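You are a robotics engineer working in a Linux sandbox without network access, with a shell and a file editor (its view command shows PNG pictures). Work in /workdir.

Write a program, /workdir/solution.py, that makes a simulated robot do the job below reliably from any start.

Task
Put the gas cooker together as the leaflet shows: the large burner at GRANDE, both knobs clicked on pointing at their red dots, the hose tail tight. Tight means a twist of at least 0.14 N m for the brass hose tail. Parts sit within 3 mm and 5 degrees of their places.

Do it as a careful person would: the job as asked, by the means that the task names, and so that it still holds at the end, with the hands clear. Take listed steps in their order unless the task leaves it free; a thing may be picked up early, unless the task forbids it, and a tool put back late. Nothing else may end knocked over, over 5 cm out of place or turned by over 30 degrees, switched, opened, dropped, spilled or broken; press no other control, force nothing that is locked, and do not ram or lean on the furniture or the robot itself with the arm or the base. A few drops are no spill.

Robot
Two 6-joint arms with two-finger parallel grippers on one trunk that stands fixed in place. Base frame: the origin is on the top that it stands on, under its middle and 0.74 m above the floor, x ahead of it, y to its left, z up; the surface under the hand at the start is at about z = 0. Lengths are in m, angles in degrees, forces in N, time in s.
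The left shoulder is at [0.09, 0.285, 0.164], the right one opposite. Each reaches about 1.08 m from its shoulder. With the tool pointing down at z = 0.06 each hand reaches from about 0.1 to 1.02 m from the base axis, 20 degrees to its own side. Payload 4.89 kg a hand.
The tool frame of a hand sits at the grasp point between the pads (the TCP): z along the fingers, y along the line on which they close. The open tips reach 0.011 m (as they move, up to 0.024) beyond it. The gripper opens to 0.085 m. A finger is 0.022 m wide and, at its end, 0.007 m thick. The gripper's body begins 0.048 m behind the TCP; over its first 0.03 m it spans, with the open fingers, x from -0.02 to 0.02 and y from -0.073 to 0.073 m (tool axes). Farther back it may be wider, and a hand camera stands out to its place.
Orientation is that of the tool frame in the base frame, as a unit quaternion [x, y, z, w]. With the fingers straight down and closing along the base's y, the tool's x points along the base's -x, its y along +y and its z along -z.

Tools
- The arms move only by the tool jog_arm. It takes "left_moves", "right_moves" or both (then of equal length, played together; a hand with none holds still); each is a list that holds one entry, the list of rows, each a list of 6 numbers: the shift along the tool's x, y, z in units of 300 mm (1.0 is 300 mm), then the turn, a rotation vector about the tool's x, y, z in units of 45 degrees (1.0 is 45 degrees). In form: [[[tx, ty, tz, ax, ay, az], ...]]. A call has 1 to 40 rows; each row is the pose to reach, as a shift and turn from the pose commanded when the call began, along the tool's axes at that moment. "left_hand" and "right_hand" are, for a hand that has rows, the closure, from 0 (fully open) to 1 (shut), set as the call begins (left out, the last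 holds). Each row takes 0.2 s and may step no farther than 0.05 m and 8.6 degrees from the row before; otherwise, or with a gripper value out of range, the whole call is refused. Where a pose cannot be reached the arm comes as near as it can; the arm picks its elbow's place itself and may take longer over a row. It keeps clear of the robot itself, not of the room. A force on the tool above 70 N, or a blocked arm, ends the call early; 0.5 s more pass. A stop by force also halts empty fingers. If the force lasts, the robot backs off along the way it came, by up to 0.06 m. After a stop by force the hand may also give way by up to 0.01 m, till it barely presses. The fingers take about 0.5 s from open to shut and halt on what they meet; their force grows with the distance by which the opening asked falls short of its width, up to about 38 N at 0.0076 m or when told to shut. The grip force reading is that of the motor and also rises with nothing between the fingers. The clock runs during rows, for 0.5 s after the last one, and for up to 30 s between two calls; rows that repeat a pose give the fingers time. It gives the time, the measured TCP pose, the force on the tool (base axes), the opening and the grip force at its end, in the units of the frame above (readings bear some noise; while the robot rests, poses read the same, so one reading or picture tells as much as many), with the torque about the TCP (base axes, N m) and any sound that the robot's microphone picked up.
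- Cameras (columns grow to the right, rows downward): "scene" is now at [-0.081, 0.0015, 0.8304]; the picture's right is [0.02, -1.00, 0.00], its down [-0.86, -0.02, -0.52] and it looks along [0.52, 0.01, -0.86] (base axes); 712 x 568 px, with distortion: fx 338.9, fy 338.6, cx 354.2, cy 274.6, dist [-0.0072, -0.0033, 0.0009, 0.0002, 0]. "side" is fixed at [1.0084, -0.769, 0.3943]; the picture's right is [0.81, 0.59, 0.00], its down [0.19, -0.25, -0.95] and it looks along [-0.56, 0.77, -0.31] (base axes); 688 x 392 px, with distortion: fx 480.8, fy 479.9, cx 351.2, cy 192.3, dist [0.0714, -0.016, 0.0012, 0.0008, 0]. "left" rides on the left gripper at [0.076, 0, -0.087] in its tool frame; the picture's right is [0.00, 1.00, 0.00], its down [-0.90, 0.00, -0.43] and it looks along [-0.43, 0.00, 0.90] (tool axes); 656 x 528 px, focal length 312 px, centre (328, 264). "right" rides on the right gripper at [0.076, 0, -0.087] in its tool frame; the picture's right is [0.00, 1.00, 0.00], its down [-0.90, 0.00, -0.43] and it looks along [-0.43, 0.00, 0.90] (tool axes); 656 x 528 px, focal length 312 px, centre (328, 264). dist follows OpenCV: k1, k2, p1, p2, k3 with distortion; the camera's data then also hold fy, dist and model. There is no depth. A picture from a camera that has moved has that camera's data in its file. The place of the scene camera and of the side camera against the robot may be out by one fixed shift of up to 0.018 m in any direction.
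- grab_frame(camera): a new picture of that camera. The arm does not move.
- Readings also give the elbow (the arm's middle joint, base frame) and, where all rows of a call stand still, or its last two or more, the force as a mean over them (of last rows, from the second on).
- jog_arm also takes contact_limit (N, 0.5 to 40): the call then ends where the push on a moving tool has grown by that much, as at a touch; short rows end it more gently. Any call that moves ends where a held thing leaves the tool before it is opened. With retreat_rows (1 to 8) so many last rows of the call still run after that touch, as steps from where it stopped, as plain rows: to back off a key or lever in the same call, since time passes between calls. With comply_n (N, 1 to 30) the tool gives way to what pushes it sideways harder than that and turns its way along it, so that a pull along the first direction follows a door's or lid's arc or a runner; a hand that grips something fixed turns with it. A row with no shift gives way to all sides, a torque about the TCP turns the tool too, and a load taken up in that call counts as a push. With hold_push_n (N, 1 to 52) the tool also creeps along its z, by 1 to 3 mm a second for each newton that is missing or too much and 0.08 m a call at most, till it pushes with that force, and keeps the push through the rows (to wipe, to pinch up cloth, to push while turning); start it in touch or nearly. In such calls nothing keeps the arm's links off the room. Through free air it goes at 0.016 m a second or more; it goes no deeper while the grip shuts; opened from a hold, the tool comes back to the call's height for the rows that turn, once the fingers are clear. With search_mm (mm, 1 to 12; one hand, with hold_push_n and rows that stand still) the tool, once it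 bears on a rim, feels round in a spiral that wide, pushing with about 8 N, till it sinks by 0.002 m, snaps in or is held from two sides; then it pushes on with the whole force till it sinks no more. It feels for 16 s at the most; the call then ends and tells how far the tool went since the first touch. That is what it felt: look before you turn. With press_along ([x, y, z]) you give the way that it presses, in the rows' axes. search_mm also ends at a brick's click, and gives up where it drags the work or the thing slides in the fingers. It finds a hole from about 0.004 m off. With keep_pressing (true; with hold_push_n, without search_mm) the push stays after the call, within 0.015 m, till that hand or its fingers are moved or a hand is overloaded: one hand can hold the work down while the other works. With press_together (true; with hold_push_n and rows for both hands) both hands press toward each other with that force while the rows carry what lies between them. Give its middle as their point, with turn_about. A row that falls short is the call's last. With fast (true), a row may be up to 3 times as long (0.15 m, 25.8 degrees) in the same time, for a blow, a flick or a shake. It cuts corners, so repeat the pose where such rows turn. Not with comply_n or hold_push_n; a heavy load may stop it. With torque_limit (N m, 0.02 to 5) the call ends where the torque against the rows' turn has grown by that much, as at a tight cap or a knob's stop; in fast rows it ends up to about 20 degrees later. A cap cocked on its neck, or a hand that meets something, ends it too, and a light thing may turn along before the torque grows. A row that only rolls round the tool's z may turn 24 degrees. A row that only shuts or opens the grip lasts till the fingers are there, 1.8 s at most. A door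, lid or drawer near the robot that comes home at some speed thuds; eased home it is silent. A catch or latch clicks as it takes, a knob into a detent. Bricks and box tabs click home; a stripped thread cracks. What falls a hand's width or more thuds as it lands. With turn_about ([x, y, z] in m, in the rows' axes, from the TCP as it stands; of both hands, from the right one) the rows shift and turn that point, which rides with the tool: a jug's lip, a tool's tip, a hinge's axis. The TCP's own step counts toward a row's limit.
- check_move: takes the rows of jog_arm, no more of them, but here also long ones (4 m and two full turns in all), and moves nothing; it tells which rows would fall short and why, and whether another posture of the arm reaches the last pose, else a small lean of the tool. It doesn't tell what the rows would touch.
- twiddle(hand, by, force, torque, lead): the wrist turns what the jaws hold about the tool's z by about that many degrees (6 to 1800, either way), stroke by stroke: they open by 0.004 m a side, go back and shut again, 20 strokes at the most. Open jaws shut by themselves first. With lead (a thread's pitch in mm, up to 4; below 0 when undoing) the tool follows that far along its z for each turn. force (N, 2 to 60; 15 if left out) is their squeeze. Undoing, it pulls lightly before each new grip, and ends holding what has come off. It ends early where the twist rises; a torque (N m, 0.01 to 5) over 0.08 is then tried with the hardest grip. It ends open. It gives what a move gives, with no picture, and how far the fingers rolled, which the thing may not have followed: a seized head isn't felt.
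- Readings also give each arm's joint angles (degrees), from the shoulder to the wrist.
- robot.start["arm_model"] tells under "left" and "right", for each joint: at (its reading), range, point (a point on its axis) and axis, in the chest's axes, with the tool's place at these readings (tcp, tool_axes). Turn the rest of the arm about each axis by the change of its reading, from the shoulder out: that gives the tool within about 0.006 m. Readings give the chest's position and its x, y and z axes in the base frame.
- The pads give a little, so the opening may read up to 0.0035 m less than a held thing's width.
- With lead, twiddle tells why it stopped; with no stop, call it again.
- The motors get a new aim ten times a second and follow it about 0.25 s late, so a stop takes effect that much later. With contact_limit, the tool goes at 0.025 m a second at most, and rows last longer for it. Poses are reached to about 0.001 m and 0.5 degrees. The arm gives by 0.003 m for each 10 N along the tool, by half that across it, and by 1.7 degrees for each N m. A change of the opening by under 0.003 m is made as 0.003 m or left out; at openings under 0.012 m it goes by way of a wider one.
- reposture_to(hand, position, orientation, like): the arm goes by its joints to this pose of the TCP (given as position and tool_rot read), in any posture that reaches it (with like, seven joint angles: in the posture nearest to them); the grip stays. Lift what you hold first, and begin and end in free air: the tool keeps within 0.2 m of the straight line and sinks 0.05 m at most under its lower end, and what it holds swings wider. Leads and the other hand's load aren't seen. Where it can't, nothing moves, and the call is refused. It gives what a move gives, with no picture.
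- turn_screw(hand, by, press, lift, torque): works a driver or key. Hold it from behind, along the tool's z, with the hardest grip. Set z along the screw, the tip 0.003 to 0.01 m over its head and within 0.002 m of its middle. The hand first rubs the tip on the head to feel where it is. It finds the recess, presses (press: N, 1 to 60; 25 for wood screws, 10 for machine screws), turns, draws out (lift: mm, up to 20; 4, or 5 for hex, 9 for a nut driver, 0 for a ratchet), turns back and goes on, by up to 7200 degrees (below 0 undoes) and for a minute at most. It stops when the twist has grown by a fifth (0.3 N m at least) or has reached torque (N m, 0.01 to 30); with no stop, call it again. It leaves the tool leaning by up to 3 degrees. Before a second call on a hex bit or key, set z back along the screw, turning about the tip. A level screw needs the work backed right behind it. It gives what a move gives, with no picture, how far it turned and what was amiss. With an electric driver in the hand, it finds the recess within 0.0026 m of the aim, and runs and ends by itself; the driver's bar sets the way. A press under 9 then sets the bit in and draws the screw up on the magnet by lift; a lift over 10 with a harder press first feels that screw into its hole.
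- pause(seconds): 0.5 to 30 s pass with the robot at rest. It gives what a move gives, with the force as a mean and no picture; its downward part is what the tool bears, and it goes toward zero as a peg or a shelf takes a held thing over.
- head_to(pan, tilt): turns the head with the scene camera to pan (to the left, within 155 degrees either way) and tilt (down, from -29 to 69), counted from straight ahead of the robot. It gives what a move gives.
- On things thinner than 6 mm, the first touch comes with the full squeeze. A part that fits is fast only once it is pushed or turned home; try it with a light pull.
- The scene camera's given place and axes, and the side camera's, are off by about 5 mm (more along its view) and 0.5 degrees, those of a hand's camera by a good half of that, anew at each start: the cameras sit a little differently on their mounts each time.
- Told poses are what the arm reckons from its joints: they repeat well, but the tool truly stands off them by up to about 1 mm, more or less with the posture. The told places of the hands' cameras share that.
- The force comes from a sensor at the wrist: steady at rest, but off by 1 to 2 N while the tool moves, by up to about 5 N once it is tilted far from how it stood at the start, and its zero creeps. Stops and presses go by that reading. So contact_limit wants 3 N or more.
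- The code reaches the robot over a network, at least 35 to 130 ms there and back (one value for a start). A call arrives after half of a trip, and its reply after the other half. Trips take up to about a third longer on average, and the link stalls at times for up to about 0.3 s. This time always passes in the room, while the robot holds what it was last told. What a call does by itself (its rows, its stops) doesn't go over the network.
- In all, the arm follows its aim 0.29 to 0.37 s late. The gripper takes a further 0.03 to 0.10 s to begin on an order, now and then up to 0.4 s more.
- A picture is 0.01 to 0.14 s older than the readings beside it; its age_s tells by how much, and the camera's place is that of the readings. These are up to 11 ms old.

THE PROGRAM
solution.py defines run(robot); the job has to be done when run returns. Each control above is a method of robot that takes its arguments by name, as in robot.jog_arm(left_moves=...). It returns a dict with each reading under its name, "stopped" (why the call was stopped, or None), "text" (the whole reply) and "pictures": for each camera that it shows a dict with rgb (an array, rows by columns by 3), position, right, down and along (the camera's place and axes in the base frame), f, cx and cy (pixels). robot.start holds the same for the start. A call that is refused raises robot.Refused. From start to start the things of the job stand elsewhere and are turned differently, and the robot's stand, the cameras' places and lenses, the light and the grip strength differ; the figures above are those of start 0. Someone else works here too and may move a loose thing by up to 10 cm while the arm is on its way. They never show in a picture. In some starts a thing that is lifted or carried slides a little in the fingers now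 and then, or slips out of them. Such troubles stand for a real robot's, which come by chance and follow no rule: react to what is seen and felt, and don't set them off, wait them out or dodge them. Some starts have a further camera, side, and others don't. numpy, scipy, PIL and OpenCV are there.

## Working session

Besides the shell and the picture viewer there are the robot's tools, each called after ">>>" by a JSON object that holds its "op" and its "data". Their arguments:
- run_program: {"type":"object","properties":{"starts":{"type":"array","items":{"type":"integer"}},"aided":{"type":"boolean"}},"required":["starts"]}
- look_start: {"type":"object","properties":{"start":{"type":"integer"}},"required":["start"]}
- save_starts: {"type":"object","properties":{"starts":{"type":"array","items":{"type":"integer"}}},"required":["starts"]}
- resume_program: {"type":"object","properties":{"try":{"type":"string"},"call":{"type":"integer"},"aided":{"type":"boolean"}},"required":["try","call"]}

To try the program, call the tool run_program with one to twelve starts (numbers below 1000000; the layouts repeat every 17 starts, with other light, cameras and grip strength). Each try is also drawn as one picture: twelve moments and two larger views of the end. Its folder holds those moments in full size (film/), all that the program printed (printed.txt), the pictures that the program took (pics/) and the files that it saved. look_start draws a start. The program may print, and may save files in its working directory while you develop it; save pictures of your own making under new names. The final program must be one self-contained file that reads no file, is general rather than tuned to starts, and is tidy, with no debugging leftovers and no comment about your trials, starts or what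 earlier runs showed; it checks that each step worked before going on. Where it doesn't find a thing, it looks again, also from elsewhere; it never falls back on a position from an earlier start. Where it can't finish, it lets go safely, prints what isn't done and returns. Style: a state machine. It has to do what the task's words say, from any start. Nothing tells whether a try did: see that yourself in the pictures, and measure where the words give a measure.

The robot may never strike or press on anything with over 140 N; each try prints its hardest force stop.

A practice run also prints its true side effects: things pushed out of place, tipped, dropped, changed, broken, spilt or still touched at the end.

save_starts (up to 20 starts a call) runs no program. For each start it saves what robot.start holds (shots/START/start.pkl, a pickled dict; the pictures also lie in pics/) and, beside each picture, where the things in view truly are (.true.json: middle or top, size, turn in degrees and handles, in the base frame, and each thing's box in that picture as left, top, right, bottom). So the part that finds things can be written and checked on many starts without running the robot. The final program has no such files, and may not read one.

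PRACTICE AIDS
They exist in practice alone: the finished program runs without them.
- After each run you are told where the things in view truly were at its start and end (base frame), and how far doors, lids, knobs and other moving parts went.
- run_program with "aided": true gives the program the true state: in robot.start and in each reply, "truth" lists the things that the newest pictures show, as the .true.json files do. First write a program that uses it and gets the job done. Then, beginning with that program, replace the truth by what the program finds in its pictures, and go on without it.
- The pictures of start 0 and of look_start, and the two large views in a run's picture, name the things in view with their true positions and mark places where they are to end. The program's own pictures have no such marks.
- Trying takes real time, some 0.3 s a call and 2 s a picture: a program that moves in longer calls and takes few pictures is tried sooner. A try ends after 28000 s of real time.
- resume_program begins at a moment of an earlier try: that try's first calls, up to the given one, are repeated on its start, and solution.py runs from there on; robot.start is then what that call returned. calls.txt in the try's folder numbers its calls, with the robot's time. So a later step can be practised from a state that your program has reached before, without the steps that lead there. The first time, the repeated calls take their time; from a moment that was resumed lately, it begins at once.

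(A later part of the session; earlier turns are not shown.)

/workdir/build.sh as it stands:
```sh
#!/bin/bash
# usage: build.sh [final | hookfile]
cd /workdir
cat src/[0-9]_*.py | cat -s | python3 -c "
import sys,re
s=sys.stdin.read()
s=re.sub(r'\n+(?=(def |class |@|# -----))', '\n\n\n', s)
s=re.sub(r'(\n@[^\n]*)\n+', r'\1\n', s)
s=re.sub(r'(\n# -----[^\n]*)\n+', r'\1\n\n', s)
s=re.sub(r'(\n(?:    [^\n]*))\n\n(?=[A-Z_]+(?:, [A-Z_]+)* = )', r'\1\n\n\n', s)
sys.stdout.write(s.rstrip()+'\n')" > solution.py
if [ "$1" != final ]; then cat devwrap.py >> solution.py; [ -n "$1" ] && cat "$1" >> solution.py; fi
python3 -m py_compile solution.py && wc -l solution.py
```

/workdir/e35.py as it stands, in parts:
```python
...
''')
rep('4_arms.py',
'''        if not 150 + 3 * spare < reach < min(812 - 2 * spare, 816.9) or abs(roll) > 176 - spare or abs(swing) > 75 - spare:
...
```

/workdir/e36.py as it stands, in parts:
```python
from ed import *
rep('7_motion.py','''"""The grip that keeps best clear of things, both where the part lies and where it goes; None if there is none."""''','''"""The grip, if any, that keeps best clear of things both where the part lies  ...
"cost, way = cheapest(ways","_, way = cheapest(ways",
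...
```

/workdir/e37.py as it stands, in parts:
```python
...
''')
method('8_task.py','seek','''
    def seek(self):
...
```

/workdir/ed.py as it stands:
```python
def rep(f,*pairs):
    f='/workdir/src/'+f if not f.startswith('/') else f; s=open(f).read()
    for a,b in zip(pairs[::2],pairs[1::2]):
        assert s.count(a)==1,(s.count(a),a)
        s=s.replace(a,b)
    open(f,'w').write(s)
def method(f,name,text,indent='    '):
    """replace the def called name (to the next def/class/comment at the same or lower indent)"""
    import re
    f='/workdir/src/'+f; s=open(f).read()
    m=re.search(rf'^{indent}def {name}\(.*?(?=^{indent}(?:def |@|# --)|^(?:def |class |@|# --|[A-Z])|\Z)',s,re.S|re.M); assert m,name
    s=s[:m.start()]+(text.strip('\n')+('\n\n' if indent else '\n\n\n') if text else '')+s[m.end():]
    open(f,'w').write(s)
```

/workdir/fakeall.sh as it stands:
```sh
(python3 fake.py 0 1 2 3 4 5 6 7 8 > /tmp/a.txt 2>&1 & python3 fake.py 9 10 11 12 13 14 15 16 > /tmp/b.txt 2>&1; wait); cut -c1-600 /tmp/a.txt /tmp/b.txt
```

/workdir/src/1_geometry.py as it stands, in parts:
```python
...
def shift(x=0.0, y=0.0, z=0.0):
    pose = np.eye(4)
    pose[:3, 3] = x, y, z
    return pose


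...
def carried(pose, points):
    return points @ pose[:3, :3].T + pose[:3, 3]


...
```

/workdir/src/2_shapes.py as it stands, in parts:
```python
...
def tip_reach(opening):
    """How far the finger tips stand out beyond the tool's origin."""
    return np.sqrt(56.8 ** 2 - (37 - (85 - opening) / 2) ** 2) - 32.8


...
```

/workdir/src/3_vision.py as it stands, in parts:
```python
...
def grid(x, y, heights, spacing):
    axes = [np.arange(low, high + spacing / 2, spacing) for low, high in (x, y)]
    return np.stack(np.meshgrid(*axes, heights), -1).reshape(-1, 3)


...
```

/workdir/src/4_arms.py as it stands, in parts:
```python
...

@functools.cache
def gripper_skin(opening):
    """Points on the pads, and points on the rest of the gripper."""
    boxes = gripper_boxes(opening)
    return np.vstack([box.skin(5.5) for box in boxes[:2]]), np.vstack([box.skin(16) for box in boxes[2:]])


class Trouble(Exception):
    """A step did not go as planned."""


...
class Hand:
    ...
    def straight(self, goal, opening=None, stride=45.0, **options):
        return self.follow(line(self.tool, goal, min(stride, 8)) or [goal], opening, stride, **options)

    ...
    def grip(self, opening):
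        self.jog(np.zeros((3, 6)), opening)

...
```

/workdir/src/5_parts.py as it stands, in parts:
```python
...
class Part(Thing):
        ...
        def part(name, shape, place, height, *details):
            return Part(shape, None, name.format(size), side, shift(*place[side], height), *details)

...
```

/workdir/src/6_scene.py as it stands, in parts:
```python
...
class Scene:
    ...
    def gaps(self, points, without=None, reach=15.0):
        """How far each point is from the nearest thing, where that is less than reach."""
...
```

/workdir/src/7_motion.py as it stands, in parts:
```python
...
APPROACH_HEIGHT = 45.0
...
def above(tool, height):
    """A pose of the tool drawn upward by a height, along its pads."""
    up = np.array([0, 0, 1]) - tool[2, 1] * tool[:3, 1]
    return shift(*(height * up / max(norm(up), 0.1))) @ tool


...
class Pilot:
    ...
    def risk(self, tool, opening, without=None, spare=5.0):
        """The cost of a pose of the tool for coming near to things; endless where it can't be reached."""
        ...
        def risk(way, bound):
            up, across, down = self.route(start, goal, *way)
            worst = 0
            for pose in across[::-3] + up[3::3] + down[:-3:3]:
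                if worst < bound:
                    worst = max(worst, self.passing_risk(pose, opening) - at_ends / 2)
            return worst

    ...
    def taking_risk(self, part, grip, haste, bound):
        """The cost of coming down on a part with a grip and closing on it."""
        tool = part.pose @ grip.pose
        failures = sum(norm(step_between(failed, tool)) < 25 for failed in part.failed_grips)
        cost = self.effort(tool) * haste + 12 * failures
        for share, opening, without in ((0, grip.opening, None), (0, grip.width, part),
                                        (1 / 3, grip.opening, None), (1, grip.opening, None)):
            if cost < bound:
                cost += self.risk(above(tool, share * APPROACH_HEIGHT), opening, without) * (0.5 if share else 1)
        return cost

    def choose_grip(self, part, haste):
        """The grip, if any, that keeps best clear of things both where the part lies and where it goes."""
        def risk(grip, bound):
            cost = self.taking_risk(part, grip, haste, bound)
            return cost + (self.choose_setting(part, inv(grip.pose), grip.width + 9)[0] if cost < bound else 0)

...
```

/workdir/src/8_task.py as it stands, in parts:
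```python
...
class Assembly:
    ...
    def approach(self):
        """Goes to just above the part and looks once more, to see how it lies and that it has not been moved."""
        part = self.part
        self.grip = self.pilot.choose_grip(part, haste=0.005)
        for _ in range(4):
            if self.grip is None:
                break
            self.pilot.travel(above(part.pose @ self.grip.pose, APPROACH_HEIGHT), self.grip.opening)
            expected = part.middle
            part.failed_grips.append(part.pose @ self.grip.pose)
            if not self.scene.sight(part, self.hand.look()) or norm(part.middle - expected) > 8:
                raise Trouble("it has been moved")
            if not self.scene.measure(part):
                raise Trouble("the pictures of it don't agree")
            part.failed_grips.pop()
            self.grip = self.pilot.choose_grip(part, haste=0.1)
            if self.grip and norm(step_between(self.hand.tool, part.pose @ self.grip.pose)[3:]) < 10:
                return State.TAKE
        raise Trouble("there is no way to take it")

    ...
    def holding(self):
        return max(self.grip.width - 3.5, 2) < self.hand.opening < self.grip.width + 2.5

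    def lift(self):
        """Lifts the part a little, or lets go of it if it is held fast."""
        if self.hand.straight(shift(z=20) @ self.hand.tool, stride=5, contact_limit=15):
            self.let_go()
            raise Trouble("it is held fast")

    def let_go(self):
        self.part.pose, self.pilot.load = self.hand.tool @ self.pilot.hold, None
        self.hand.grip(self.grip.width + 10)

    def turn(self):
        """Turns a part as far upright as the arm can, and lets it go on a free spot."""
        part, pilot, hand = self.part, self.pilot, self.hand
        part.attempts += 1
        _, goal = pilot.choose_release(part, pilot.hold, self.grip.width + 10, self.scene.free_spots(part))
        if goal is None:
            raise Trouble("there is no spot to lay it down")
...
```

```bash
cd /workdir && n=$(grep -n "^APPROACH the small burner cap" runs/029_start142/log.txt | head -1 | cut -d: -f1); sed -n "$((n-5)),$((n+34))p" runs/029_start142/log.txt | cut -c1-170
cat > e38.py <<'E'
from ed import *
rep('7_motion.py',
"""        for share, opening, without in ((0, grip.opening, None), (0, grip.width, part),
                                        (1 / 3, grip.opening, None), (1, grip.opening, None)):
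            if cost < bound:
                cost += self.risk(above(tool, share * APPROACH_HEIGHT), opening, without) * (0.5 if share else 1)
        return cost
""",
"""        for share, opening, without in ((0, grip.opening, None), (0, grip.width, part),
                                        (1 / 3, grip.opening, None), (1, grip.opening, None)):
            if cost < bound:
                cost += self.risk(above(tool, share * APPROACH_HEIGHT), opening, without) * (0.5 if share else 1)
        return cost + (self.catching_risk(part, grip) if cost < bound else 0)

    def catching_risk(self, part, grip):
        \"\"\"The cost of whatever else, such as a tray's rim, stands where the pads pass as they close.\"\"\"
        sweep = carried(part.pose @ grip.pose, pad_sweep(grip.width, grip.opening))
        return 25 * (self.scene.gaps(sweep, part).min() < 0)
""")
rep('4_arms.py',
"""class Trouble(Exception):""",
"""@functools.cache
def pad_sweep(width, opening):
    \"\"\"Points that the pads pass on closing from an opening to a width, from a little behind their tips on.\"\"\"
    one_side = grid((-11, 11), (width / 2, opening / 2), tip_reach(width) - np.array([2.5, 7, 12]), 2)
    return np.r_[one_side, one_side * (1, -1, 1)]


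class Trouble(Exception):""")
method('8_task.py','lift','''
    def lift(self):
        """Lifts the part a little. Lets go again if it is held fast or something else is caught along with it."""
        hand, start = self.hand, self.hand.tool
        try:
            hindered = hand.straight(shift(z=20) @ start, stride=5, contact_limit=15)
        except Dropped:
            hand.grip(0)
            hindered = self.holding()
            if not hindered:
                raise
        if hindered:
            hand.straight(start, stride=4, contact_limit=25)
            self.let_go()
            raise Trouble("it does not come away freely")
''')
E
python3 e38.py; python3 t53.py 030_start110 027_start110 030_start144 028_start125 029_start142
```

```text
NEXT the small flame ring cpu 43
FIND the small burner cap cpu 43
   #152 t274 jog l n7 {'left_hand': 0.0} [344.4 147.6  86.5] F [-0.1, -0.2, 0.0] Tz 0.03 w 85.1 pan 29.9 j7 -59.8 
   #153 look 43
      sight 1.0 (344.3,205.5,5.5) y0.0 t0.0
APPROACH the small burner cap cpu 43
     grip  risk 6.1 slant 0 own 6.8 lean 0 yaw -75 open 58 cpu 2.4
   #154 t278 jog l n4 {'left_hand': 0.32} [344.  205.1  81.5] F [0.4, -0.5, -0.1] Tz -0.01 w 58.4 pan 15.2 j7 -59.8 
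   #155 look 44
      sight 1.0 (344.5,205.3,6.7) y0.0 t2.3
      measure 1.0 (344.6,204.7,6.1) y-0.3 t4.7
     grip  risk 1.8 slant 5 own 6.8 lean 0 yaw -30 open 58 cpu 1.2
   #156 t282 jog l n7 {'left_hand': 0.32} [345.2 209.7  81.4] F [0.1, -0.4, -0.3] Tz 0.0 w 58.4 pan 11.0 j7 -19.2 
   #157 look 45
      sight 1.0 (344.2,205.1,6.4) y-0.3 t3.5
      measure 1.0 (344.5,204.8,6.0) y-0.3 t3.7
     grip  risk 1.2 slant 4 own 6.8 lean 0 yaw -15 open 58 cpu 1.0
   #158 t285 jog l n3 {'left_hand': 0.32} [345.1 209.4  81.2] F [0.5, 0.0, 0.0] Tz -0.01 w 58.4 pan 11.9 j7 -3.3 
   #159 look 46
      sight 1.0 (344.2,204.9,6.4) y-0.3 t3.5
      measure 1.0 (344.4,204.8,6.1) y-0.0 t3.9
     grip  risk 0.7 slant 4 own 6.8 lean 0 yaw -15 open 58 cpu 0.8
TAKE the small burner cap cpu 52
   #160 t288 jog l n2 {'left_hand': 0.32} [344.4 208.4  77.2] F [0.4, 0.6, 0.1] Tz 0.0 w 58.4 pan 11.7 j7 -3.6 
   #161 t291 jog l n9 {'contact_limit': 5} [344.  207.4  36.7] F [0.5, 0.1, 0.7] Tz 0.0 w 58.4 pan 11.9 j7 -2.9 
   #162 t292 jog l n3 {'left_hand': 1.0} [343.9 207.5  36.9] F [0.6, 0.4, 0.5] Tz -0.01 w 41.3 pan 11.8 j7 -2.9 
   #163 t294 jog l n4 {'contact_limit': 15} [343.7 207.6  56.9] F [0.5, 0.1, -1.2] Tz -0.01 w 41.3 pan 11.8 j7 -2.9 
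CARRY the small burner cap cpu 52
   #164 t296 jog l n9  [433.2 -98.8 155.2] F [0.5, 1.0, -1.2] Tz 0.01 w 41.3 pan 42.3 j7 -5.3 
SET the small burner cap cpu 52
   #165 look 47
     fit  0.43 v1 (433.4,-98.7,124.1) y-32.5 t0.4 moved ('in axes', array([ 0.2,  0.1,  0.1,  0. ,  0.1, -0. ]))
     fit  0.44 v1 (433.7,-98.7,123.5) y-32.6 t0.7 moved ('in axes', array([-0. ,  0.2,  0.7, -0.2,  0.2,  0. ]))
     fit  0.69 v1 (417.8,-81.8,83.8) y-32.5 t0.7 moved [ 0.2 -0.3 -0.3  0.2 -0.9 -0. ]
   #166 t298 jog l n5  [418.3 -80.6 134.2] F [0.3, 0.4, -0.5] Tz -0.01 w 41.3 pan 41.8 j7 -5.7 
   #167 t300 jog l n6 {'contact_limit': 5} [417.8 -81.  124.2] F [0.5, 0.3, 1.2] Tz 0.0 w 41.3 pan 41.9 j7 -5.6 ["stopped in row 6 (left hand): the force on the tool chan
  misfit [0.2 0.1 0.2 0. ]
RELEASE the small burner cap cpu 52
   #168 t302 jog l n3 {'left_hand': 0.39} [417.8 -81.  124.1] F [0.5, 0.2, 0.5] Tz 0.01 w 52.1 pan 41.9 j7 -5.6 
   #169 t304 jog l n7  [417.5 -80.7 169.1] F [0.8, 0.1, -0.5] Tz -0.01 w 52.1 pan 41.9 j7 -5.6 
030_start110 ['7+15 l0 y-90 d0.0 4s', '7+15 l0 y-90 d0.0 3s', '7+12 l0 y0 d-0.5 3s', '7+24 l0 y-75 d1.0 4s']
030_start110 ['1+4 l8 y-1 d-3.0 1s', '1+1 l8 y-1 d-3.0 0s', '2+1 l15 y-1 d-3.0 1s', '1+3 l8 y-1 d-3.0 0s']
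030_start110 ['7+1 l0 y-61 d-2.5 2s', '0+6 l0 y-91 d-3.0 1s', '4+2 l0 y-46 d-2.5 1s', '5+1 l8 y-46 d-2.5 1s']
027_start110 ['7+12 l0 y-90 d-0.5 4s', '7+16 l0 y-120 d0.5 3s', '7+5 l0 y-45 d-1.5 3s', '7+2 l0 y-15 d-2.5 2s']
027_start110 ['0+0 l0 y-4 d-3.0 0s', '0+1 l0 y-4 d-3.0 0s', '1+0 l8 y-4 d-3.0 0s', '0+0 l0 y-4 d-3.0 0s']
030_start144 ['7+14 l0 y-0 d0.0 4s', '7+11 l0 y-0 d-0.5 2s', '7+10 l0 y-0 d-0.5 3s', '7+6 l0 y-0 d-1.0 2s']
030_start144 ['7+15 l8 y30 d0.0 4s', '7+21 l8 y30 d0.5 3s', '7+9 l8 y45 d-1.0 4s', '7+12 l8 y14 d-1.0 3s']
028_start125 ['7+8 l0 y15 d-1.0 3s', '7+8 l0 y-0 d-1.0 2s', '7+5 l0 y90 d-1.5 3s', '7+9 l0 y15 d-0.5 2s']
029_start142 ['7+6 l0 y-75 d-1.5 4s', '7+16 l0 y-90 d0.5 3s', '7+6 l0 y0 d-1.0 3s', '7+2 l0 y-30 d-2.5 2s']
029_start142 ['7+0 l0 y-0 d-3.0 2s', '7+0 l0 y-30 d-3.0 1s', '4+2 l0 y-15 d-2.5 1s', '7+6 l8 y-15 d-1.5 2s']
029_start142 ['7+1 l0 y-0 d-3.0 2s', '7+1 l0 y-15 d-3.0 1s', '7+1 l0 y-0 d-2.5 2s', '7+4 l0 y15 d-2.0 2s']
```

```bash
cd /workdir && cat > e39.py <<'E'
from ed import *
rep('8_task.py',
"hand.straight(start, stride=4, contact_limit=25)","hand.straight(start, stride=4, contact_limit=8)",
"""        for _ in range(4):
            if self.grip is None:""","""        for haste in (0.1, 0.15, 0.3, 0.5):
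            if self.grip is None:""",
"self.pilot.choose_grip(part, haste=0.1)","self.pilot.choose_grip(part, haste)",
"""        hand.grip(0)
        if not self.holding():
            hand.grip(grip.opening)
            raise Trouble("the fingers did not close on it")
""","""        try:
            hand.grip(0)
            if not self.holding():
                raise Trouble("the fingers did not close on it")
        except Trouble:
            hand.grip(grip.opening)
            raise
""")
E
python3 e39.py && ./build.sh && (time bash fakeall.sh) 2>&1 | cut -c1-230 | tail -30
```

```text
2068 solution.py
0 STAGEcap SLIDE30 sliddis:l3h0b1:-25 sliddis:l2h0b1:-12 SLIDE-30 slid:l3h0b1:-25 slid:l3h0b1:-25 | rows 1396 cpu 21
1 G4+1cap G5+0support | rows 1250 cpu 13
2 SLIDE-70 sliddis:l3h0b1:-25 SLIDE70 slid:l3h0b1:-25 slid:l2h0b0:-12 | rows 1362 cpu 18
3 SLIDE30 sliddis:l3h210b1:-12 sliddis:l2h0b1:-12 SLIDE-30 slid:l2h0b1:-12 slid:l3h0b1:-25 | rows 1505 cpu 21
4 STAGEcap SLIDE100 sliddis:l3h260b1:-12 G4+1cap SLIDE-100 slid:l3h0b1:-25 | rows 1521 cpu 22
5 SLIDE20 sliddis:l2h0b1:-12 sliddis:l3h0b1:-25 | rows 1289 cpu 16
6 G7+4cap SLIDE-10 slidkno:l2h0b1:-12 slidkno:l3h0b1:-25 | rows 1374 cpu 19
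7 SLIDE40 sliddis:l3h320b1:-12 sliddis:l3h0b1:-25 SLIDE-40 slid:l3h0b1:-25 slid:l3h0b1:-25 | rows 1379 cpu 21
8 SLIDE30 sliddis:l3h210b1:-12 sliddis:l3h0b1:-12 G7+16cap SLIDE-30 slid:l3h0b1:-25 slid:l3h0b1:-25 | rows 1345 cpu 25
9  | rows 1236 cpu 12
10 STAGEcap SLIDE70 sliddis:l3h0b1:-25 SLIDE-70 slid:l2h0b0:-12 slid:l3h0b1:-25 | rows 1447 cpu 22
11  | rows 1224 cpu 11
12 STAGEcap SLIDE50 sliddis:l3h0b1:-25 sliddis:l2h0b0:-12 G3+1cap SLIDE-50 slid:l3h0b0:-25 slid:l3h0b1:-25 | rows 1417 cpu 22
13 SLIDE20 sliddis:l2h0b1:-12 sliddis:l3h0b1:-25 | rows 1291 cpu 17
14 SLIDE70 sliddis:l3h320b1:-12 sliddis:l2h0b0:-12 SLIDE-40 slidtai:l3h260b1:-12 slidtai:l3h0b1:-25 SLIDE-30 slid:l3h0b1:-25 slid:l3h0b1:-25 | rows 1588 cpu 28
15 G7+0dish G2+3support | rows 1249 cpu 14
16 G4+1cap | rows 1278 cpu 12

real	2m56.831s
user	5m14.163s
sys	0m0.201s
```

>>> {"op": "run_program", "data": {"starts": [110,161,178,195,212,159,176,193,146,147,148,149]}}

```text
start 110: the program ran to its end; ended at 793 s after 339 calls; force stops 0; side effects: none; picture: runs/031_start110/film.png
truly, at the start (base frame, m): gas cooker body middle [0.509, -0.026, 0.04], turned 94.0 degrees; steel drip dish middle [0.557, -0.4, 0.01], turned 90.0 degrees; large burner head middle [0.525, -0.285, 0.017], turned 90.0 degrees; large brass flame ring middle [0.443, -0.285, 0.012], turned 90.0 degrees; large black burner cap middle [0.259, -0.308, 0.007], turned 70.0 degrees; black pan support middle [0.405, -0.404, 0.031], turned 90.0 degrees; steel drip dish middle [0.557, 0.34, 0.01], turned 90.0 degrees; small burner head middle [0.525, 0.225, 0.017], turned 90.0 degrees; small brass flame ring middle [0.423, 0.244, 0.012], turned 151.0 degrees; small black burner cap middle [0.344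, 0.21, 0.011], turned -13.0 degrees; black pan support middle [0.405, 0.344, 0.031], turned 90.0 degrees; black cooker knob middle [0.605, -0.28, 0.015], turned 70.0 degrees; black cooker knob middle [0.605, 0.22, 0.015], turned 110.0 degrees; brass hose tail middle [0.627, 0.278, 0.023], turned 90.0 degrees; small burner tray middle [0.485, 0.3, 0.007], turned 90.0 degrees; large burner tray middle [0.485, -0.36, 0.007], turned 90.0 degrees
truly, at the end (base frame, m): gas cooker body middle [0.509, -0.026, 0.04], turned 94.0 degrees; steel drip dish middle [0.506, -0.115, 0.072], turned 124.0 degrees; large burner head middle [0.507, -0.114, 0.079], turned 123.0 degrees; large brass flame ring middle [0.506, -0.115, 0.092], turned 119.0 degrees; large black burner cap middle [0.507, -0.115, 0.1], turned 105.0 degrees; black pan support middle [0.506, -0.115, 0.093], turned 94.0 degrees; steel drip dish middle [0.492, 0.061, 0.072], turned 65.0 degrees; small burner head middle [0.493, 0.061, 0.079], turned 64.0 degrees; small brass flame ring middle [0.493, 0.061, 0.092], turned 124.0 degrees; small black burner cap middle [0.493, 0.061, 0.1], turned -8.0 degrees; black pan support middle [0.493, 0.061, 0.093], turned 94.0 degrees; black cooker knob middle [0.611, -0.063, 0.079], turned 94.0 degrees; black cooker knob middle [0.604, 0.026, 0.079], turned 95.0 degrees; brass hose tail middle [0.382, 0.094, 0.087], turned 67.0 degrees
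carry, the small burner's pan support: stopped in row 2 (left hand): the held thing left the tool; the commanded pose is now the measured one
The cooker is put together.

start 161: the program ran to its end; ended at 714 s after 317 calls; force stops 0; side effects: none; picture: runs/031_start161/film.png
truly, at the start (base frame, m): gas cooker body middle [0.509, -0.026, 0.04], turned 94.0 degrees; steel drip dish middle [0.557, -0.4, 0.01], turned 90.0 degrees; large burner head middle [0.525, -0.285, 0.017], turned 90.0 degrees; large brass flame ring middle [0.443, -0.285, 0.012], turned 90.0 degrees; large black burner cap middle [0.259, -0.308, 0.007], turned 70.0 degrees; black pan support middle [0.405, -0.404, 0.031], turned 90.0 degrees; steel drip dish middle [0.557, 0.34, 0.01], turned 90.0 degrees; small burner head middle [0.525, 0.225, 0.017], turned 90.0 degrees; small brass flame ring middle [0.423, 0.244, 0.012], turned 151.0 degrees; small black burner cap middle [0.344, 0.21, 0.011], turned -13.0 degrees; black pan support middle [0.405, 0.344, 0.031], turned 90.0 degrees; black cooker knob middle [0.605, -0.28, 0.015], turned 70.0 degrees; black cooker knob middle [0.605, 0.22, 0.015], turned 110.0 degrees; brass hose tail middle [0.627, 0.278, 0.023], turned 90.0 degrees; small burner tray middle [0.485, 0.3, 0.007], turned 90.0 degrees; gas cooker leaflet middle [0.182, -0.037, 0.133], turned 88.0 degrees
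truly, at the end (base frame, m): gas cooker body middle [0.509, -0.026, 0.04], turned 94.0 degrees; steel drip dish middle [0.506, -0.114, 0.072], turned 124.0 degrees; large burner head middle [0.507, -0.115, 0.079], turned 123.0 degrees; large brass flame ring middle [0.506, -0.115, 0.092], turned 124.0 degrees; large black burner cap middle [0.506, -0.115, 0.1], turned 106.0 degrees; black pan support middle [0.507, -0.115, 0.093], turned 94.0 degrees; steel drip dish middle [0.493, 0.061, 0.072], turned 65.0 degrees; small burner head middle [0.493, 0.061, 0.079], turned 64.0 degrees; small brass flame ring middle [0.493, 0.062, 0.092], turned 125.0 degrees; small black burner cap middle [0.494, 0.062, 0.1], turned -8.0 degrees; black pan support middle [0.493, 0.061, 0.093], turned 94.0 degrees; black cooker knob middle [0.611, -0.063, 0.079], turned 95.0 degrees; black cooker knob middle [0.604, 0.026, 0.079], turned 95.0 degrees; brass hose tail middle [0.382, 0.095, 0.087], turned 69.0 degrees
truly, parts that move: brown mailer left back ear turns from 90 (shut) to 0 (open) degrees: 0 at the start, 0 to 0 on the way, 0 at the end
The cooker is put together.

start 178: the program ran to its end; ended at 709 s after 319 calls; force stops 0; side effects: none; picture: runs/031_start178/film.png
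truly, at the start (base frame, m): gas cooker body middle [0.509, -0.026, 0.04], turned 94.0 degrees; steel drip dish middle [0.557, -0.4, 0.01], turned 90.0 degrees; large burner head middle [0.525, -0.285, 0.017], turned 90.0 degrees; large brass flame ring middle [0.443, -0.285, 0.012], turned 90.0 degrees; large black burner cap middle [0.259, -0.308, 0.007], turned 70.0 degrees; black pan support middle [0.405, -0.404, 0.031], turned 90.0 degrees; steel drip dish middle [0.557, 0.34, 0.01], turned 90.0 degrees; small burner head middle [0.525, 0.225, 0.017], turned 90.0 degrees; small brass flame ring middle [0.423, 0.244, 0.012], turned 151.0 degrees; small black burner cap middle [0.344, 0.21, 0.011], turned -13.0 degrees; black pan support middle [0.405, 0.344, 0.031], turned 90.0 degrees; black cooker knob middle [0.605, -0.28, 0.015], turned 70.0 degrees; black cooker knob middle [0.605, 0.22, 0.015], turned 110.0 degrees; brass hose tail middle [0.627, 0.278, 0.023], turned 90.0 degrees; small burner tray middle [0.485, 0.3, 0.007], turned 90.0 degrees; large burner tray middle [0.485, -0.36, 0.007], turned 90.0 degrees
truly, at the end (base frame, m): gas cooker body middle [0.509, -0.026, 0.04], turned 94.0 degrees; steel drip dish middle [0.506, -0.113, 0.072], turned 125.0 degrees; large burner head middle [0.506, -0.115, 0.079], turned 125.0 degrees; large brass flame ring middle [0.507, -0.115, 0.092], turned 124.0 degrees; large black burner cap middle [0.507, -0.114, 0.1], turned 106.0 degrees; black pan support middle [0.506, -0.112, 0.093], turned 94.0 degrees; steel drip dish middle [0.493, 0.061, 0.072], turned 64.0 degrees; small burner head middle [0.493, 0.061, 0.079], turned 65.0 degrees; small brass flame ring middle [0.493, 0.061, 0.092],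 turned 125.0 degrees; small black burner cap middle [0.493, 0.061, 0.1], turned -8.0 degrees; black pan support middle [0.493, 0.061, 0.093], turned 95.0 degrees; black cooker knob middle [0.611, -0.063, 0.079], turned 95.0 degrees; black cooker knob middle [0.604, 0.027, 0.079], turned 95.0 degrees; brass hose tail middle [0.382, 0.095, 0.087], turned 74.0 degrees
take, the large burner's drip dish: the fingers did not close on it
The cooker is put together.

start 195: the program ran to its end; ended at 743 s after 333 calls; force stops 0; side effects: none; picture: runs/031_start195/film.png
truly, at the start (base frame, m): gas cooker body middle [0.509, -0.026, 0.04], turned 94.0 degrees; steel drip dish middle [0.557, -0.4, 0.01], turned 90.0 degrees; large burner head middle [0.525, -0.285, 0.017], turned 90.0 degrees; large brass flame ring middle [0.443, -0.285, 0.012], turned 90.0 degrees; large black burner cap middle [0.259, -0.308, 0.007], turned 70.0 degrees; black pan support middle [0.405, -0.404, 0.031], turned 90.0 degrees; steel drip dish middle [0.557, 0.34, 0.01], turned 90.0 degrees; small burner head middle [0.525, 0.225, 0.017], turned 90.0 degrees; small brass flame ring middle [0.423, 0.244, 0.012], turned 151.0 degrees; small black burner cap middle [0.344, 0.21, 0.011], turned -13.0 degrees; black pan support middle [0.405, 0.344, 0.031], turned 90.0 degrees; black cooker knob middle [0.605, -0.28, 0.015], turned 70.0 degrees; black cooker knob middle [0.605, 0.22, 0.015], turned 110.0 degrees; brass hose tail middle [0.627, 0.278, 0.023], turned 90.0 degrees; small burner tray middle [0.485, 0.3, 0.007], turned 90.0 degrees; large burner tray middle [0.485, -0.36, 0.007], turned 90.0 degrees
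truly, at the end (base frame, m): gas cooker body middle [0.509, -0.026, 0.04], turned 94.0 degrees; steel drip dish middle [0.507, -0.114, 0.072], turned 125.0 degrees; large burner head middle [0.506, -0.115, 0.079], turned 126.0 degrees; large brass flame ring middle [0.507, -0.114, 0.092], turned 95.0 degrees; large black burner cap middle [0.507, -0.115, 0.1], turned 95.0 degrees; black pan support middle [0.507, -0.116, 0.093], turned 95.0 degrees; steel drip dish middle [0.492, 0.062, 0.072], turned 64.0 degrees; small burner head middle [0.493, 0.061, 0.079], turned 64.0 degrees; small brass flame ring middle [0.493, 0.061, 0.092], turned 125.0 degrees; small black burner cap middle [0.494, 0.061, 0.1], turned -7.0 degrees; black pan support middle [0.493, 0.061, 0.093], turned 95.0 degrees; black cooker knob middle [0.611, -0.063, 0.079], turned 95.0 degrees; black cooker knob middle [0.604, 0.026, 0.079], turned 95.0 degrees; brass hose tail middle [0.382, 0.094, 0.087], turned 52.0 degrees
take, the large burner cap: stopped in row 1 (right hand): the held thing left the tool; the commanded pose is now the measured one
The cooker is put together.

start 212: the program ran to its end; ended at 674 s after 313 calls; force stops 0; side effects: none; picture: runs/031_start212/film.png
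truly, at the start (base frame, m): gas cooker body middle [0.509, -0.026, 0.04], turned 94.0 degrees; steel drip dish middle [0.557, -0.4, 0.01], turned 90.0 degrees; large burner head middle [0.525, -0.285, 0.017], turned 90.0 degrees; large brass flame ring middle [0.443, -0.285, 0.012], turned 90.0 degrees; large black burner cap middle [0.259, -0.308, 0.007], turned 70.0 degrees; black pan support middle [0.405, -0.404, 0.031], turned 90.0 degrees; steel drip dish middle [0.557, 0.34, 0.01], turned 90.0 degrees; small burner head middle [0.525, 0.225, 0.017], turned 90.0 degrees; small brass flame ring middle [0.423, 0.244, 0.012], turned 151.0 degrees; small black burner cap middle [0.344, 0.21, 0.011], turned -13.0 degrees; black pan support middle [0.405, 0.344, 0.031], turned 90.0 degrees; black cooker knob middle [0.605, -0.28, 0.015], turned 70.0 degrees; black cooker knob middle [0.605, 0.22, 0.015], turned 110.0 degrees; brass hose tail middle [0.627, 0.278, 0.023], turned 90.0 degrees; small burner tray middle [0.485, 0.3, 0.007], turned 90.0 degrees; large burner tray middle [0.485, -0.36, 0.007], turned 90.0 degrees
truly, at the end (base frame, m): gas cooker body middle [0.509, -0.026, 0.04], turned 94.0 degrees; steel drip dish middle [0.506, -0.115, 0.072], turned 124.0 degrees; large burner head middle [0.506, -0.115, 0.079], turned 125.0 degrees; large brass flame ring middle [0.507, -0.115, 0.092], turned 124.0 degrees; large black burner cap middle [0.507, -0.115, 0.1], turned 105.0 degrees; black pan support middle [0.506, -0.115, 0.093], turned 94.0 degrees; steel drip dish middle [0.493, 0.06, 0.072], turned 65.0 degrees; small burner head middle [0.493, 0.061, 0.079], turned 64.0 degrees; small brass flame ring middle [0.493, 0.061, 0.092],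 turned 125.0 degrees; small black burner cap middle [0.493, 0.061, 0.1], turned -9.0 degrees; black pan support middle [0.493, 0.061, 0.093], turned 95.0 degrees; black cooker knob middle [0.611, -0.063, 0.079], turned 94.0 degrees; black cooker knob middle [0.604, 0.026, 0.079], turned 94.0 degrees; brass hose tail middle [0.382, 0.094, 0.087], turned 69.0 degrees
The cooker is put together.

start 159: the program ran to its end; ended at 669 s after 289 calls; force stops 0; side effects: none; picture: runs/031_start159/film.png
truly, at the start (base frame, m): gas cooker body middle [0.506, -0.077, 0.04], turned 177.0 degrees; steel drip dish middle [0.557, -0.4, 0.01], turned 90.0 degrees; large burner head middle [0.525, -0.285, 0.017], turned 90.0 degrees; large brass flame ring middle [0.443, -0.285, 0.012], turned 90.0 degrees; large black burner cap middle [0.363, -0.285, 0.012], turned 90.0 degrees; black pan support middle [0.405, -0.404, 0.031], turned 90.0 degrees; steel drip dish middle [0.557, 0.34, 0.01], turned 90.0 degrees; small burner head middle [0.488, 0.228, 0.016], turned -31.0 degrees; small brass flame ring middle [0.504, 0.162, 0.008], turned -176.0 degrees; small black burner cap middle [0.344, 0.205, 0.013], turned 85.0 degrees; black pan support middle [0.405, 0.344, 0.031], turned 90.0 degrees; black cooker knob middle [0.605, -0.28, 0.015], turned 70.0 degrees; black cooker knob middle [0.605, 0.22, 0.015], turned 110.0 degrees; brass hose tail middle [0.627, 0.278, 0.023], turned 90.0 degrees; small burner tray middle [0.485, 0.3, 0.007], turned 90.0 degrees; large burner tray middle [0.485, -0.36, 0.007], turned 90.0 degrees
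truly, at the end (base frame, m): gas cooker body middle [0.506, -0.077, 0.04], turned 177.0 degrees; steel drip dish middle [0.593, -0.09, 0.072], turned 117.0 degrees; large burner head middle [0.594, -0.09, 0.079], turned 117.0 degrees; large brass flame ring middle [0.594, -0.09, 0.092], turned 117.0 degrees; large black burner cap middle [0.594, -0.091, 0.1], turned 88.0 degrees; black pan support middle [0.593, -0.09, 0.093], turned 87.0 degrees; steel drip dish middle [0.417, -0.081, 0.072], turned 27.0 degrees; small burner head middle [0.417, -0.082, 0.079], turned -63.0 degrees; small brass flame ring middle [0.418, -0.081, 0.092], turned 152.0 degrees; small black burner cap middle [0.418, -0.082, 0.1], turned 52.0 degrees; black pan support middle [0.417, -0.081, 0.093], turned -3.0 degrees; black cooker knob middle [0.556, 0.02, 0.079], turned 177.0 degrees; black cooker knob middle [0.466, 0.024, 0.079], turned 177.0 degrees; brass hose tail middle [0.37, -0.187, 0.087], turned 31.0 degrees
The cooker is put together.

start 176: the program ran to its end; ended at 652 s after 293 calls; force stops 0; side effects: none; picture: runs/031_start176/film.png
truly, at the start (base frame, m): gas cooker body middle [0.506, -0.077, 0.04], turned 177.0 degrees; steel drip dish middle [0.557, -0.4, 0.01], turned 90.0 degrees; large burner head middle [0.525, -0.285, 0.017], turned 90.0 degrees; large brass flame ring middle [0.443, -0.285, 0.012], turned 90.0 degrees; large black burner cap middle [0.363, -0.285, 0.012], turned 90.0 degrees; black pan support middle [0.405, -0.404, 0.031], turned 90.0 degrees; steel drip dish middle [0.557, 0.34, 0.01], turned 90.0 degrees; small burner head middle [0.488, 0.228, 0.016], turned -31.0 degrees; small brass flame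 ring middle [0.504, 0.162, 0.008], turned -176.0 degrees; small black burner cap middle [0.344, 0.205, 0.013], turned 85.0 degrees; black pan support middle [0.405, 0.344, 0.031], turned 90.0 degrees; black cooker knob middle [0.605, -0.28, 0.015], turned 70.0 degrees; black cooker knob middle [0.605, 0.22, 0.015], turned 110.0 degrees; brass hose tail middle [0.627, 0.278, 0.023], turned 90.0 degrees; small burner tray middle [0.485, 0.3, 0.007], turned 90.0 degrees; large burner tray middle [0.485, -0.36, 0.007], turned 90.0 degrees
truly, at the end (base frame, m): gas cooker body middle [0.506, -0.077, 0.04], turned 177.0 degrees; steel drip dish middle [0.593, -0.09, 0.072], turned 117.0 degrees; large burner head middle [0.593, -0.09, 0.079], turned 117.0 degrees; large brass flame ring middle [0.593, -0.09, 0.092], turned 117.0 degrees; large black burner cap middle [0.592, -0.09, 0.1], turned 117.0 degrees; black pan support middle [0.594, -0.09, 0.093], turned 87.0 degrees; steel drip dish middle [0.417, -0.081, 0.072], turned 28.0 degrees; small burner head middle [0.417, -0.081, 0.079], turned -63.0 degrees; small brass flame ring middle [0.418, -0.081, 0.092], turned 152.0 degrees; small black burner cap middle [0.418, -0.081, 0.1], turned 79.0 degrees; black pan support middle [0.417, -0.081, 0.093], turned -3.0 degrees; black cooker knob middle [0.555, 0.02, 0.079], turned 177.0 degrees; black cooker knob middle [0.466, 0.024, 0.079], turned 177.0 degrees; brass hose tail middle [0.37, -0.187, 0.087], turned 31.0 degrees
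approach, the small burner's drip dish: it has been moved
The cooker is put together.

start 193: the program ran to its end; ended at 635 s after 294 calls; force stops 0; side effects: none; picture: runs/031_start193/film.png
truly, at the start (base frame, m): gas cooker body middle [0.506, -0.077, 0.04], turned 177.0 degrees; steel drip dish middle [0.557, -0.4, 0.01], turned 90.0 degrees; large burner head middle [0.525, -0.285, 0.017], turned 90.0 degrees; large brass flame ring middle [0.443, -0.285, 0.012], turned 90.0 degrees; large black burner cap middle [0.363, -0.285, 0.012], turned 90.0 degrees; black pan support middle [0.405, -0.404, 0.031], turned 90.0 degrees; steel drip dish middle [0.557, 0.34, 0.01], turned 90.0 degrees; small burner head middle [0.488, 0.228, 0.016], turned -31.0 degrees; small brass flame ring middle [0.504, 0.162, 0.008], turned -176.0 degrees; small black burner cap middle [0.344, 0.205, 0.013], turned 85.0 degrees; black pan support middle [0.405, 0.344, 0.031], turned 90.0 degrees; black cooker knob middle [0.605, -0.28, 0.015], turned 70.0 degrees; black cooker knob middle [0.605, 0.22, 0.015], turned 110.0 degrees; brass hose tail middle [0.627, 0.278, 0.023], turned 90.0 degrees; small burner tray middle [0.485, 0.3, 0.007], turned 90.0 degrees; large burner tray middle [0.485, -0.36, 0.007], turned 90.0 degrees
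truly, at the end (base frame, m): gas cooker body middle [0.506, -0.077, 0.04], turned 177.0 degrees; steel drip dish middle [0.593, -0.091, 0.072], turned 117.0 degrees; large burner head middle [0.593, -0.09, 0.079], turned 117.0 degrees; large brass flame ring middle [0.593, -0.09, 0.092], turned 117.0 degrees; large black burner cap middle [0.593, -0.09, 0.1], turned 87.0 degrees; black pan support middle [0.594, -0.09, 0.093], turned 87.0 degrees; steel drip dish middle [0.417, -0.081, 0.072], turned 28.0 degrees; small burner head middle [0.417, -0.081, 0.079], turned -63.0 degrees; small brass flame ring middle [0.418, -0.081, 0.092], turned 151.0 degrees; small black burner cap middle [0.418, -0.081, 0.1], turned 51.0 degrees; black pan support middle [0.417, -0.082, 0.093], turned -3.0 degrees; black cooker knob middle [0.556, 0.02, 0.079], turned 177.0 degrees; black cooker knob middle [0.466, 0.024, 0.079], turned 178.0 degrees; brass hose tail middle [0.37, -0.187, 0.087], turned 31.0 degrees
The cooker is put together.

start 146: the program ran to its end; ended at 725 s after 334 calls; force stops 0; side effects: none; picture: runs/031_start146/film.png
truly, at the start (base frame, m): gas cooker body middle [0.498, -0.078, 0.04], turned 94.0 degrees; steel drip dish middle [0.557, -0.45, 0.01], turned 90.0 degrees; large burner head middle [0.525, -0.335, 0.017], turned 90.0 degrees; large brass flame ring middle [0.443, -0.335, 0.012], turned 90.0 degrees; large black burner cap middle [0.363, -0.335, 0.012], turned 90.0 degrees; black pan support middle [0.405, -0.454, 0.031], turned 90.0 degrees; steel drip dish middle [0.557, 0.29, 0.01], turned 90.0 degrees; small burner head middle [0.525, 0.175, 0.017], turned 90.0 degrees; small brass flame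 ring middle [0.471, 0.156, 0.013], turned 180.0 degrees; small black burner cap middle [0.306, 0.169, 0.009], turned 12.0 degrees; black pan support middle [0.405, 0.294, 0.031], turned 90.0 degrees; black cooker knob middle [0.605, -0.33, 0.015], turned 70.0 degrees; black cooker knob middle [0.605, 0.17, 0.015], turned 110.0 degrees; brass hose tail middle [0.627, 0.228, 0.023], turned 90.0 degrees; small burner tray middle [0.485, 0.25, 0.007], turned 90.0 degrees; large burner tray middle [0.485, -0.41, 0.007], turned 90.0 degrees
truly, at the end (base frame, m): gas cooker body middle [0.498, -0.078, 0.04], turned 94.0 degrees; steel drip dish middle [0.495, -0.167, 0.072], turned 125.0 degrees; large burner head middle [0.495, -0.167, 0.079], turned 124.0 degrees; large brass flame ring middle [0.495, -0.167, 0.092], turned 124.0 degrees; large black burner cap middle [0.495, -0.167, 0.1], turned 124.0 degrees; black pan support middle [0.496, -0.166, 0.093], turned 94.0 degrees; steel drip dish middle [0.482, 0.01, 0.072], turned 65.0 degrees; small burner head middle [0.483, 0.01, 0.079], turned 64.0 degrees; small brass flame ring middle [0.484, 0.01, 0.092], turned 154.0 degrees; small black burner cap middle [0.483, 0.01, 0.1], turned -15.0 degrees; black pan support middle [0.483, 0.009, 0.093], turned 94.0 degrees; black cooker knob middle [0.6, -0.116, 0.079], turned 94.0 degrees; black cooker knob middle [0.594, -0.026, 0.079], turned 94.0 degrees; brass hose tail middle [0.372, 0.044, 0.087], turned 54.0 degrees
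take, the small burner's drip dish: the fingers did not close on it
The cooker is put together.

start 147: the program ran to its end; ended at 599 s after 288 calls; force stops 0; side effects: none; picture: runs/031_start147/film.png
truly, at the start (base frame, m): gas cooker body middle [0.461, -0.019, 0.04], turned 92.0 degrees; steel drip dish middle [0.557, -0.4, 0.01], turned 90.0 degrees; large burner head middle [0.525, -0.285, 0.017], turned 90.0 degrees; large brass flame ring middle [0.443, -0.285, 0.012], turned 90.0 degrees; large black burner cap middle [0.257, -0.303, 0.007], turned -81.0 degrees; black pan support middle [0.405, -0.404, 0.031], turned 90.0 degrees; steel drip dish middle [0.557, 0.34, 0.01], turned 90.0 degrees; small burner head middle [0.525, 0.225, 0.017], turned 90.0 degrees; small brass flame ring middle [0.452, 0.234, 0.012], turned -175.0 degrees; small black burner cap middle [0.363, 0.225, 0.012], turned 90.0 degrees; black pan support middle [0.405, 0.344, 0.031], turned 90.0 degrees; black cooker knob middle [0.605, -0.28, 0.015], turned 70.0 degrees; black cooker knob middle [0.605, 0.22, 0.015], turned 110.0 degrees; brass hose tail middle [0.627, 0.278, 0.023], turned 90.0 degrees; small burner tray middle [0.485, 0.3, 0.007], turned 90.0 degrees; large burner tray middle [0.485, -0.36, 0.007], turned 90.0 degrees
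truly, at the end (base frame, m): gas cooker body middle [0.461, -0.019, 0.04], turned 92.0 degrees; steel drip dish middle [0.455, -0.108, 0.072], turned 123.0 degrees; large burner head middle [0.454, -0.107, 0.079], turned 122.0 degrees; large brass flame ring middle [0.455, -0.107, 0.092], turned 123.0 degrees; large black burner cap middle [0.455, -0.107, 0.1], turned -49.0 degrees; black pan support middle [0.455, -0.107, 0.093], turned 92.0 degrees; steel drip dish middle [0.448, 0.068, 0.072], turned 62.0 degrees; small burner head middle [0.449, 0.069, 0.079], turned 62.0 degrees; small brass flame ring middle [0.448, 0.069, 0.092], turned 157.0 degrees; small black burner cap middle [0.448, 0.069, 0.1], turned 93.0 degrees; black pan support middle [0.449, 0.069, 0.093], turned 92.0 degrees; black cooker knob middle [0.561, -0.06, 0.079], turned 92.0 degrees; black cooker knob middle [0.558, 0.03, 0.079], turned 92.0 degrees; brass hose tail middle [0.339, 0.107, 0.087], turned -87.0 degrees
approach, the large burner's knob: it has been moved
The cooker is put together.

start 148: the program ran to its end; ended at 697 s after 326 calls; force stops 0; side effects: none; picture: runs/031_start148/film.png
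truly, at the start (base frame, m): gas cooker body middle [0.51, -0.026, 0.04], turned 94.0 degrees; steel drip dish middle [0.572, -0.391, 0.01], turned 89.0 degrees; large burner head middle [0.543, -0.275, 0.017], turned 89.0 degrees; large brass flame ring middle [0.461, -0.274, 0.012], turned 89.0 degrees; large black burner cap middle [0.381, -0.272, 0.012], turned 89.0 degrees; black pan support middle [0.42, -0.392, 0.031], turned 89.0 degrees; steel drip dish middle [0.557, 0.34, 0.01], turned 90.0 degrees; small burner head middle [0.525, 0.225, 0.017], turned 90.0 degrees; small brass flame ring middle [0.443, 0.225, 0.012], turned 90.0 degrees; small black burner cap middle [0.266, 0.211, 0.007], turned 136.0 degrees; black pan support middle [0.405, 0.344, 0.031], turned 90.0 degrees; black cooker knob middle [0.623, -0.272, 0.015], turned 69.0 degrees; black cooker knob middle [0.605, 0.22, 0.015], turned 110.0 degrees; brass hose tail middle [0.627, 0.278, 0.023], turned 90.0 degrees; large burner tray middle [0.501, -0.35, 0.007], turned 89.0 degrees; small burner tray middle [0.485, 0.3, 0.007], turned 90.0 degrees
truly, at the end (base frame, m): gas cooker body middle [0.51, -0.027, 0.04], turned 94.0 degrees; steel drip dish middle [0.507, -0.115, 0.072], turned 123.0 degrees; large burner head middle [0.507, -0.115, 0.079], turned 122.0 degrees; large brass flame ring middle [0.506, -0.115, 0.092], turned 93.0 degrees; large black burner cap middle [0.506, -0.115, 0.1], turned 93.0 degrees; black pan support middle [0.506, -0.116, 0.093], turned 94.0 degrees; steel drip dish middle [0.494, 0.06, 0.072], turned 73.0 degrees; small burner head middle [0.495, 0.061, 0.079], turned 64.0 degrees; small brass flame ring middle [0.495, 0.061, 0.092], turned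 64.0 degrees; small black burner cap middle [0.495, 0.061, 0.1], turned 105.0 degrees; black pan support middle [0.495, 0.06, 0.093], turned 94.0 degrees; black cooker knob middle [0.611, -0.065, 0.079], turned 94.0 degrees; black cooker knob middle [0.605, 0.025, 0.079], turned 94.0 degrees; brass hose tail middle [0.384, 0.095, 0.087], turned -84.0 degrees
The cooker is put together.

start 149: the program ran to its end; ended at 614 s after 293 calls; force stops 0; side effects: none; picture: runs/031_start149/film.png
truly, at the start (base frame, m): gas cooker body middle [0.446, 0.033, 0.04], turned 92.0 degrees; steel drip dish middle [0.57, -0.347, 0.01], turned 86.0 degrees; large burner head middle [0.545, -0.23, 0.017], turned 86.0 degrees; large brass flame ring middle [0.464, -0.225, 0.012], turned 86.0 degrees; large black burner cap middle [0.384, -0.22, 0.012], turned 86.0 degrees; black pan support middle [0.418, -0.341, 0.031], turned 86.0 degrees; steel drip dish middle [0.557, 0.39, 0.01], turned 90.0 degrees; small burner head middle [0.525, 0.275, 0.017], turned 90.0 degrees; small brass flame ring middle [0.443, 0.275, 0.012], turned 90.0 degrees; small black burner cap middle [0.337, 0.265, 0.013], turned 170.0 degrees; black pan support middle [0.405, 0.394, 0.031], turned 90.0 degrees; black cooker knob middle [0.626, -0.23, 0.015], turned 66.0 degrees; black cooker knob middle [0.605, 0.27, 0.015], turned 110.0 degrees; brass hose tail middle [0.627, 0.328, 0.023], turned 90.0 degrees; small burner tray middle [0.485, 0.35, 0.007], turned 90.0 degrees; large burner tray middle [0.501, -0.303, 0.007], turned 86.0 degrees
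truly, at the end (base frame, m): gas cooker body middle [0.446, 0.033, 0.04], turned 92.0 degrees; steel drip dish middle [0.44, -0.056, 0.072], turned 120.0 degrees; large burner head middle [0.44, -0.055, 0.079], turned 118.0 degrees; large brass flame ring middle [0.439, -0.056, 0.092], turned 119.0 degrees; large black burner cap middle [0.44, -0.056, 0.1], turned 90.0 degrees; black pan support middle [0.44, -0.056, 0.093], turned 93.0 degrees; steel drip dish middle [0.433, 0.12, 0.072], turned 63.0 degrees; small burner head middle [0.433, 0.12, 0.079], turned 63.0 degrees; small brass flame ring middle [0.433, 0.121, 0.092], turned 62.0 degrees; small black burner cap middle [0.433, 0.12, 0.1], turned 142.0 degrees; black pan support middle [0.433, 0.121, 0.093], turned 93.0 degrees; black cooker knob middle [0.546, -0.008, 0.079], turned 92.0 degrees; black cooker knob middle [0.543, 0.082, 0.079], turned 92.0 degrees; brass hose tail middle [0.323, 0.158, 0.087], turned 75.0 degrees
The cooker is put together.
```

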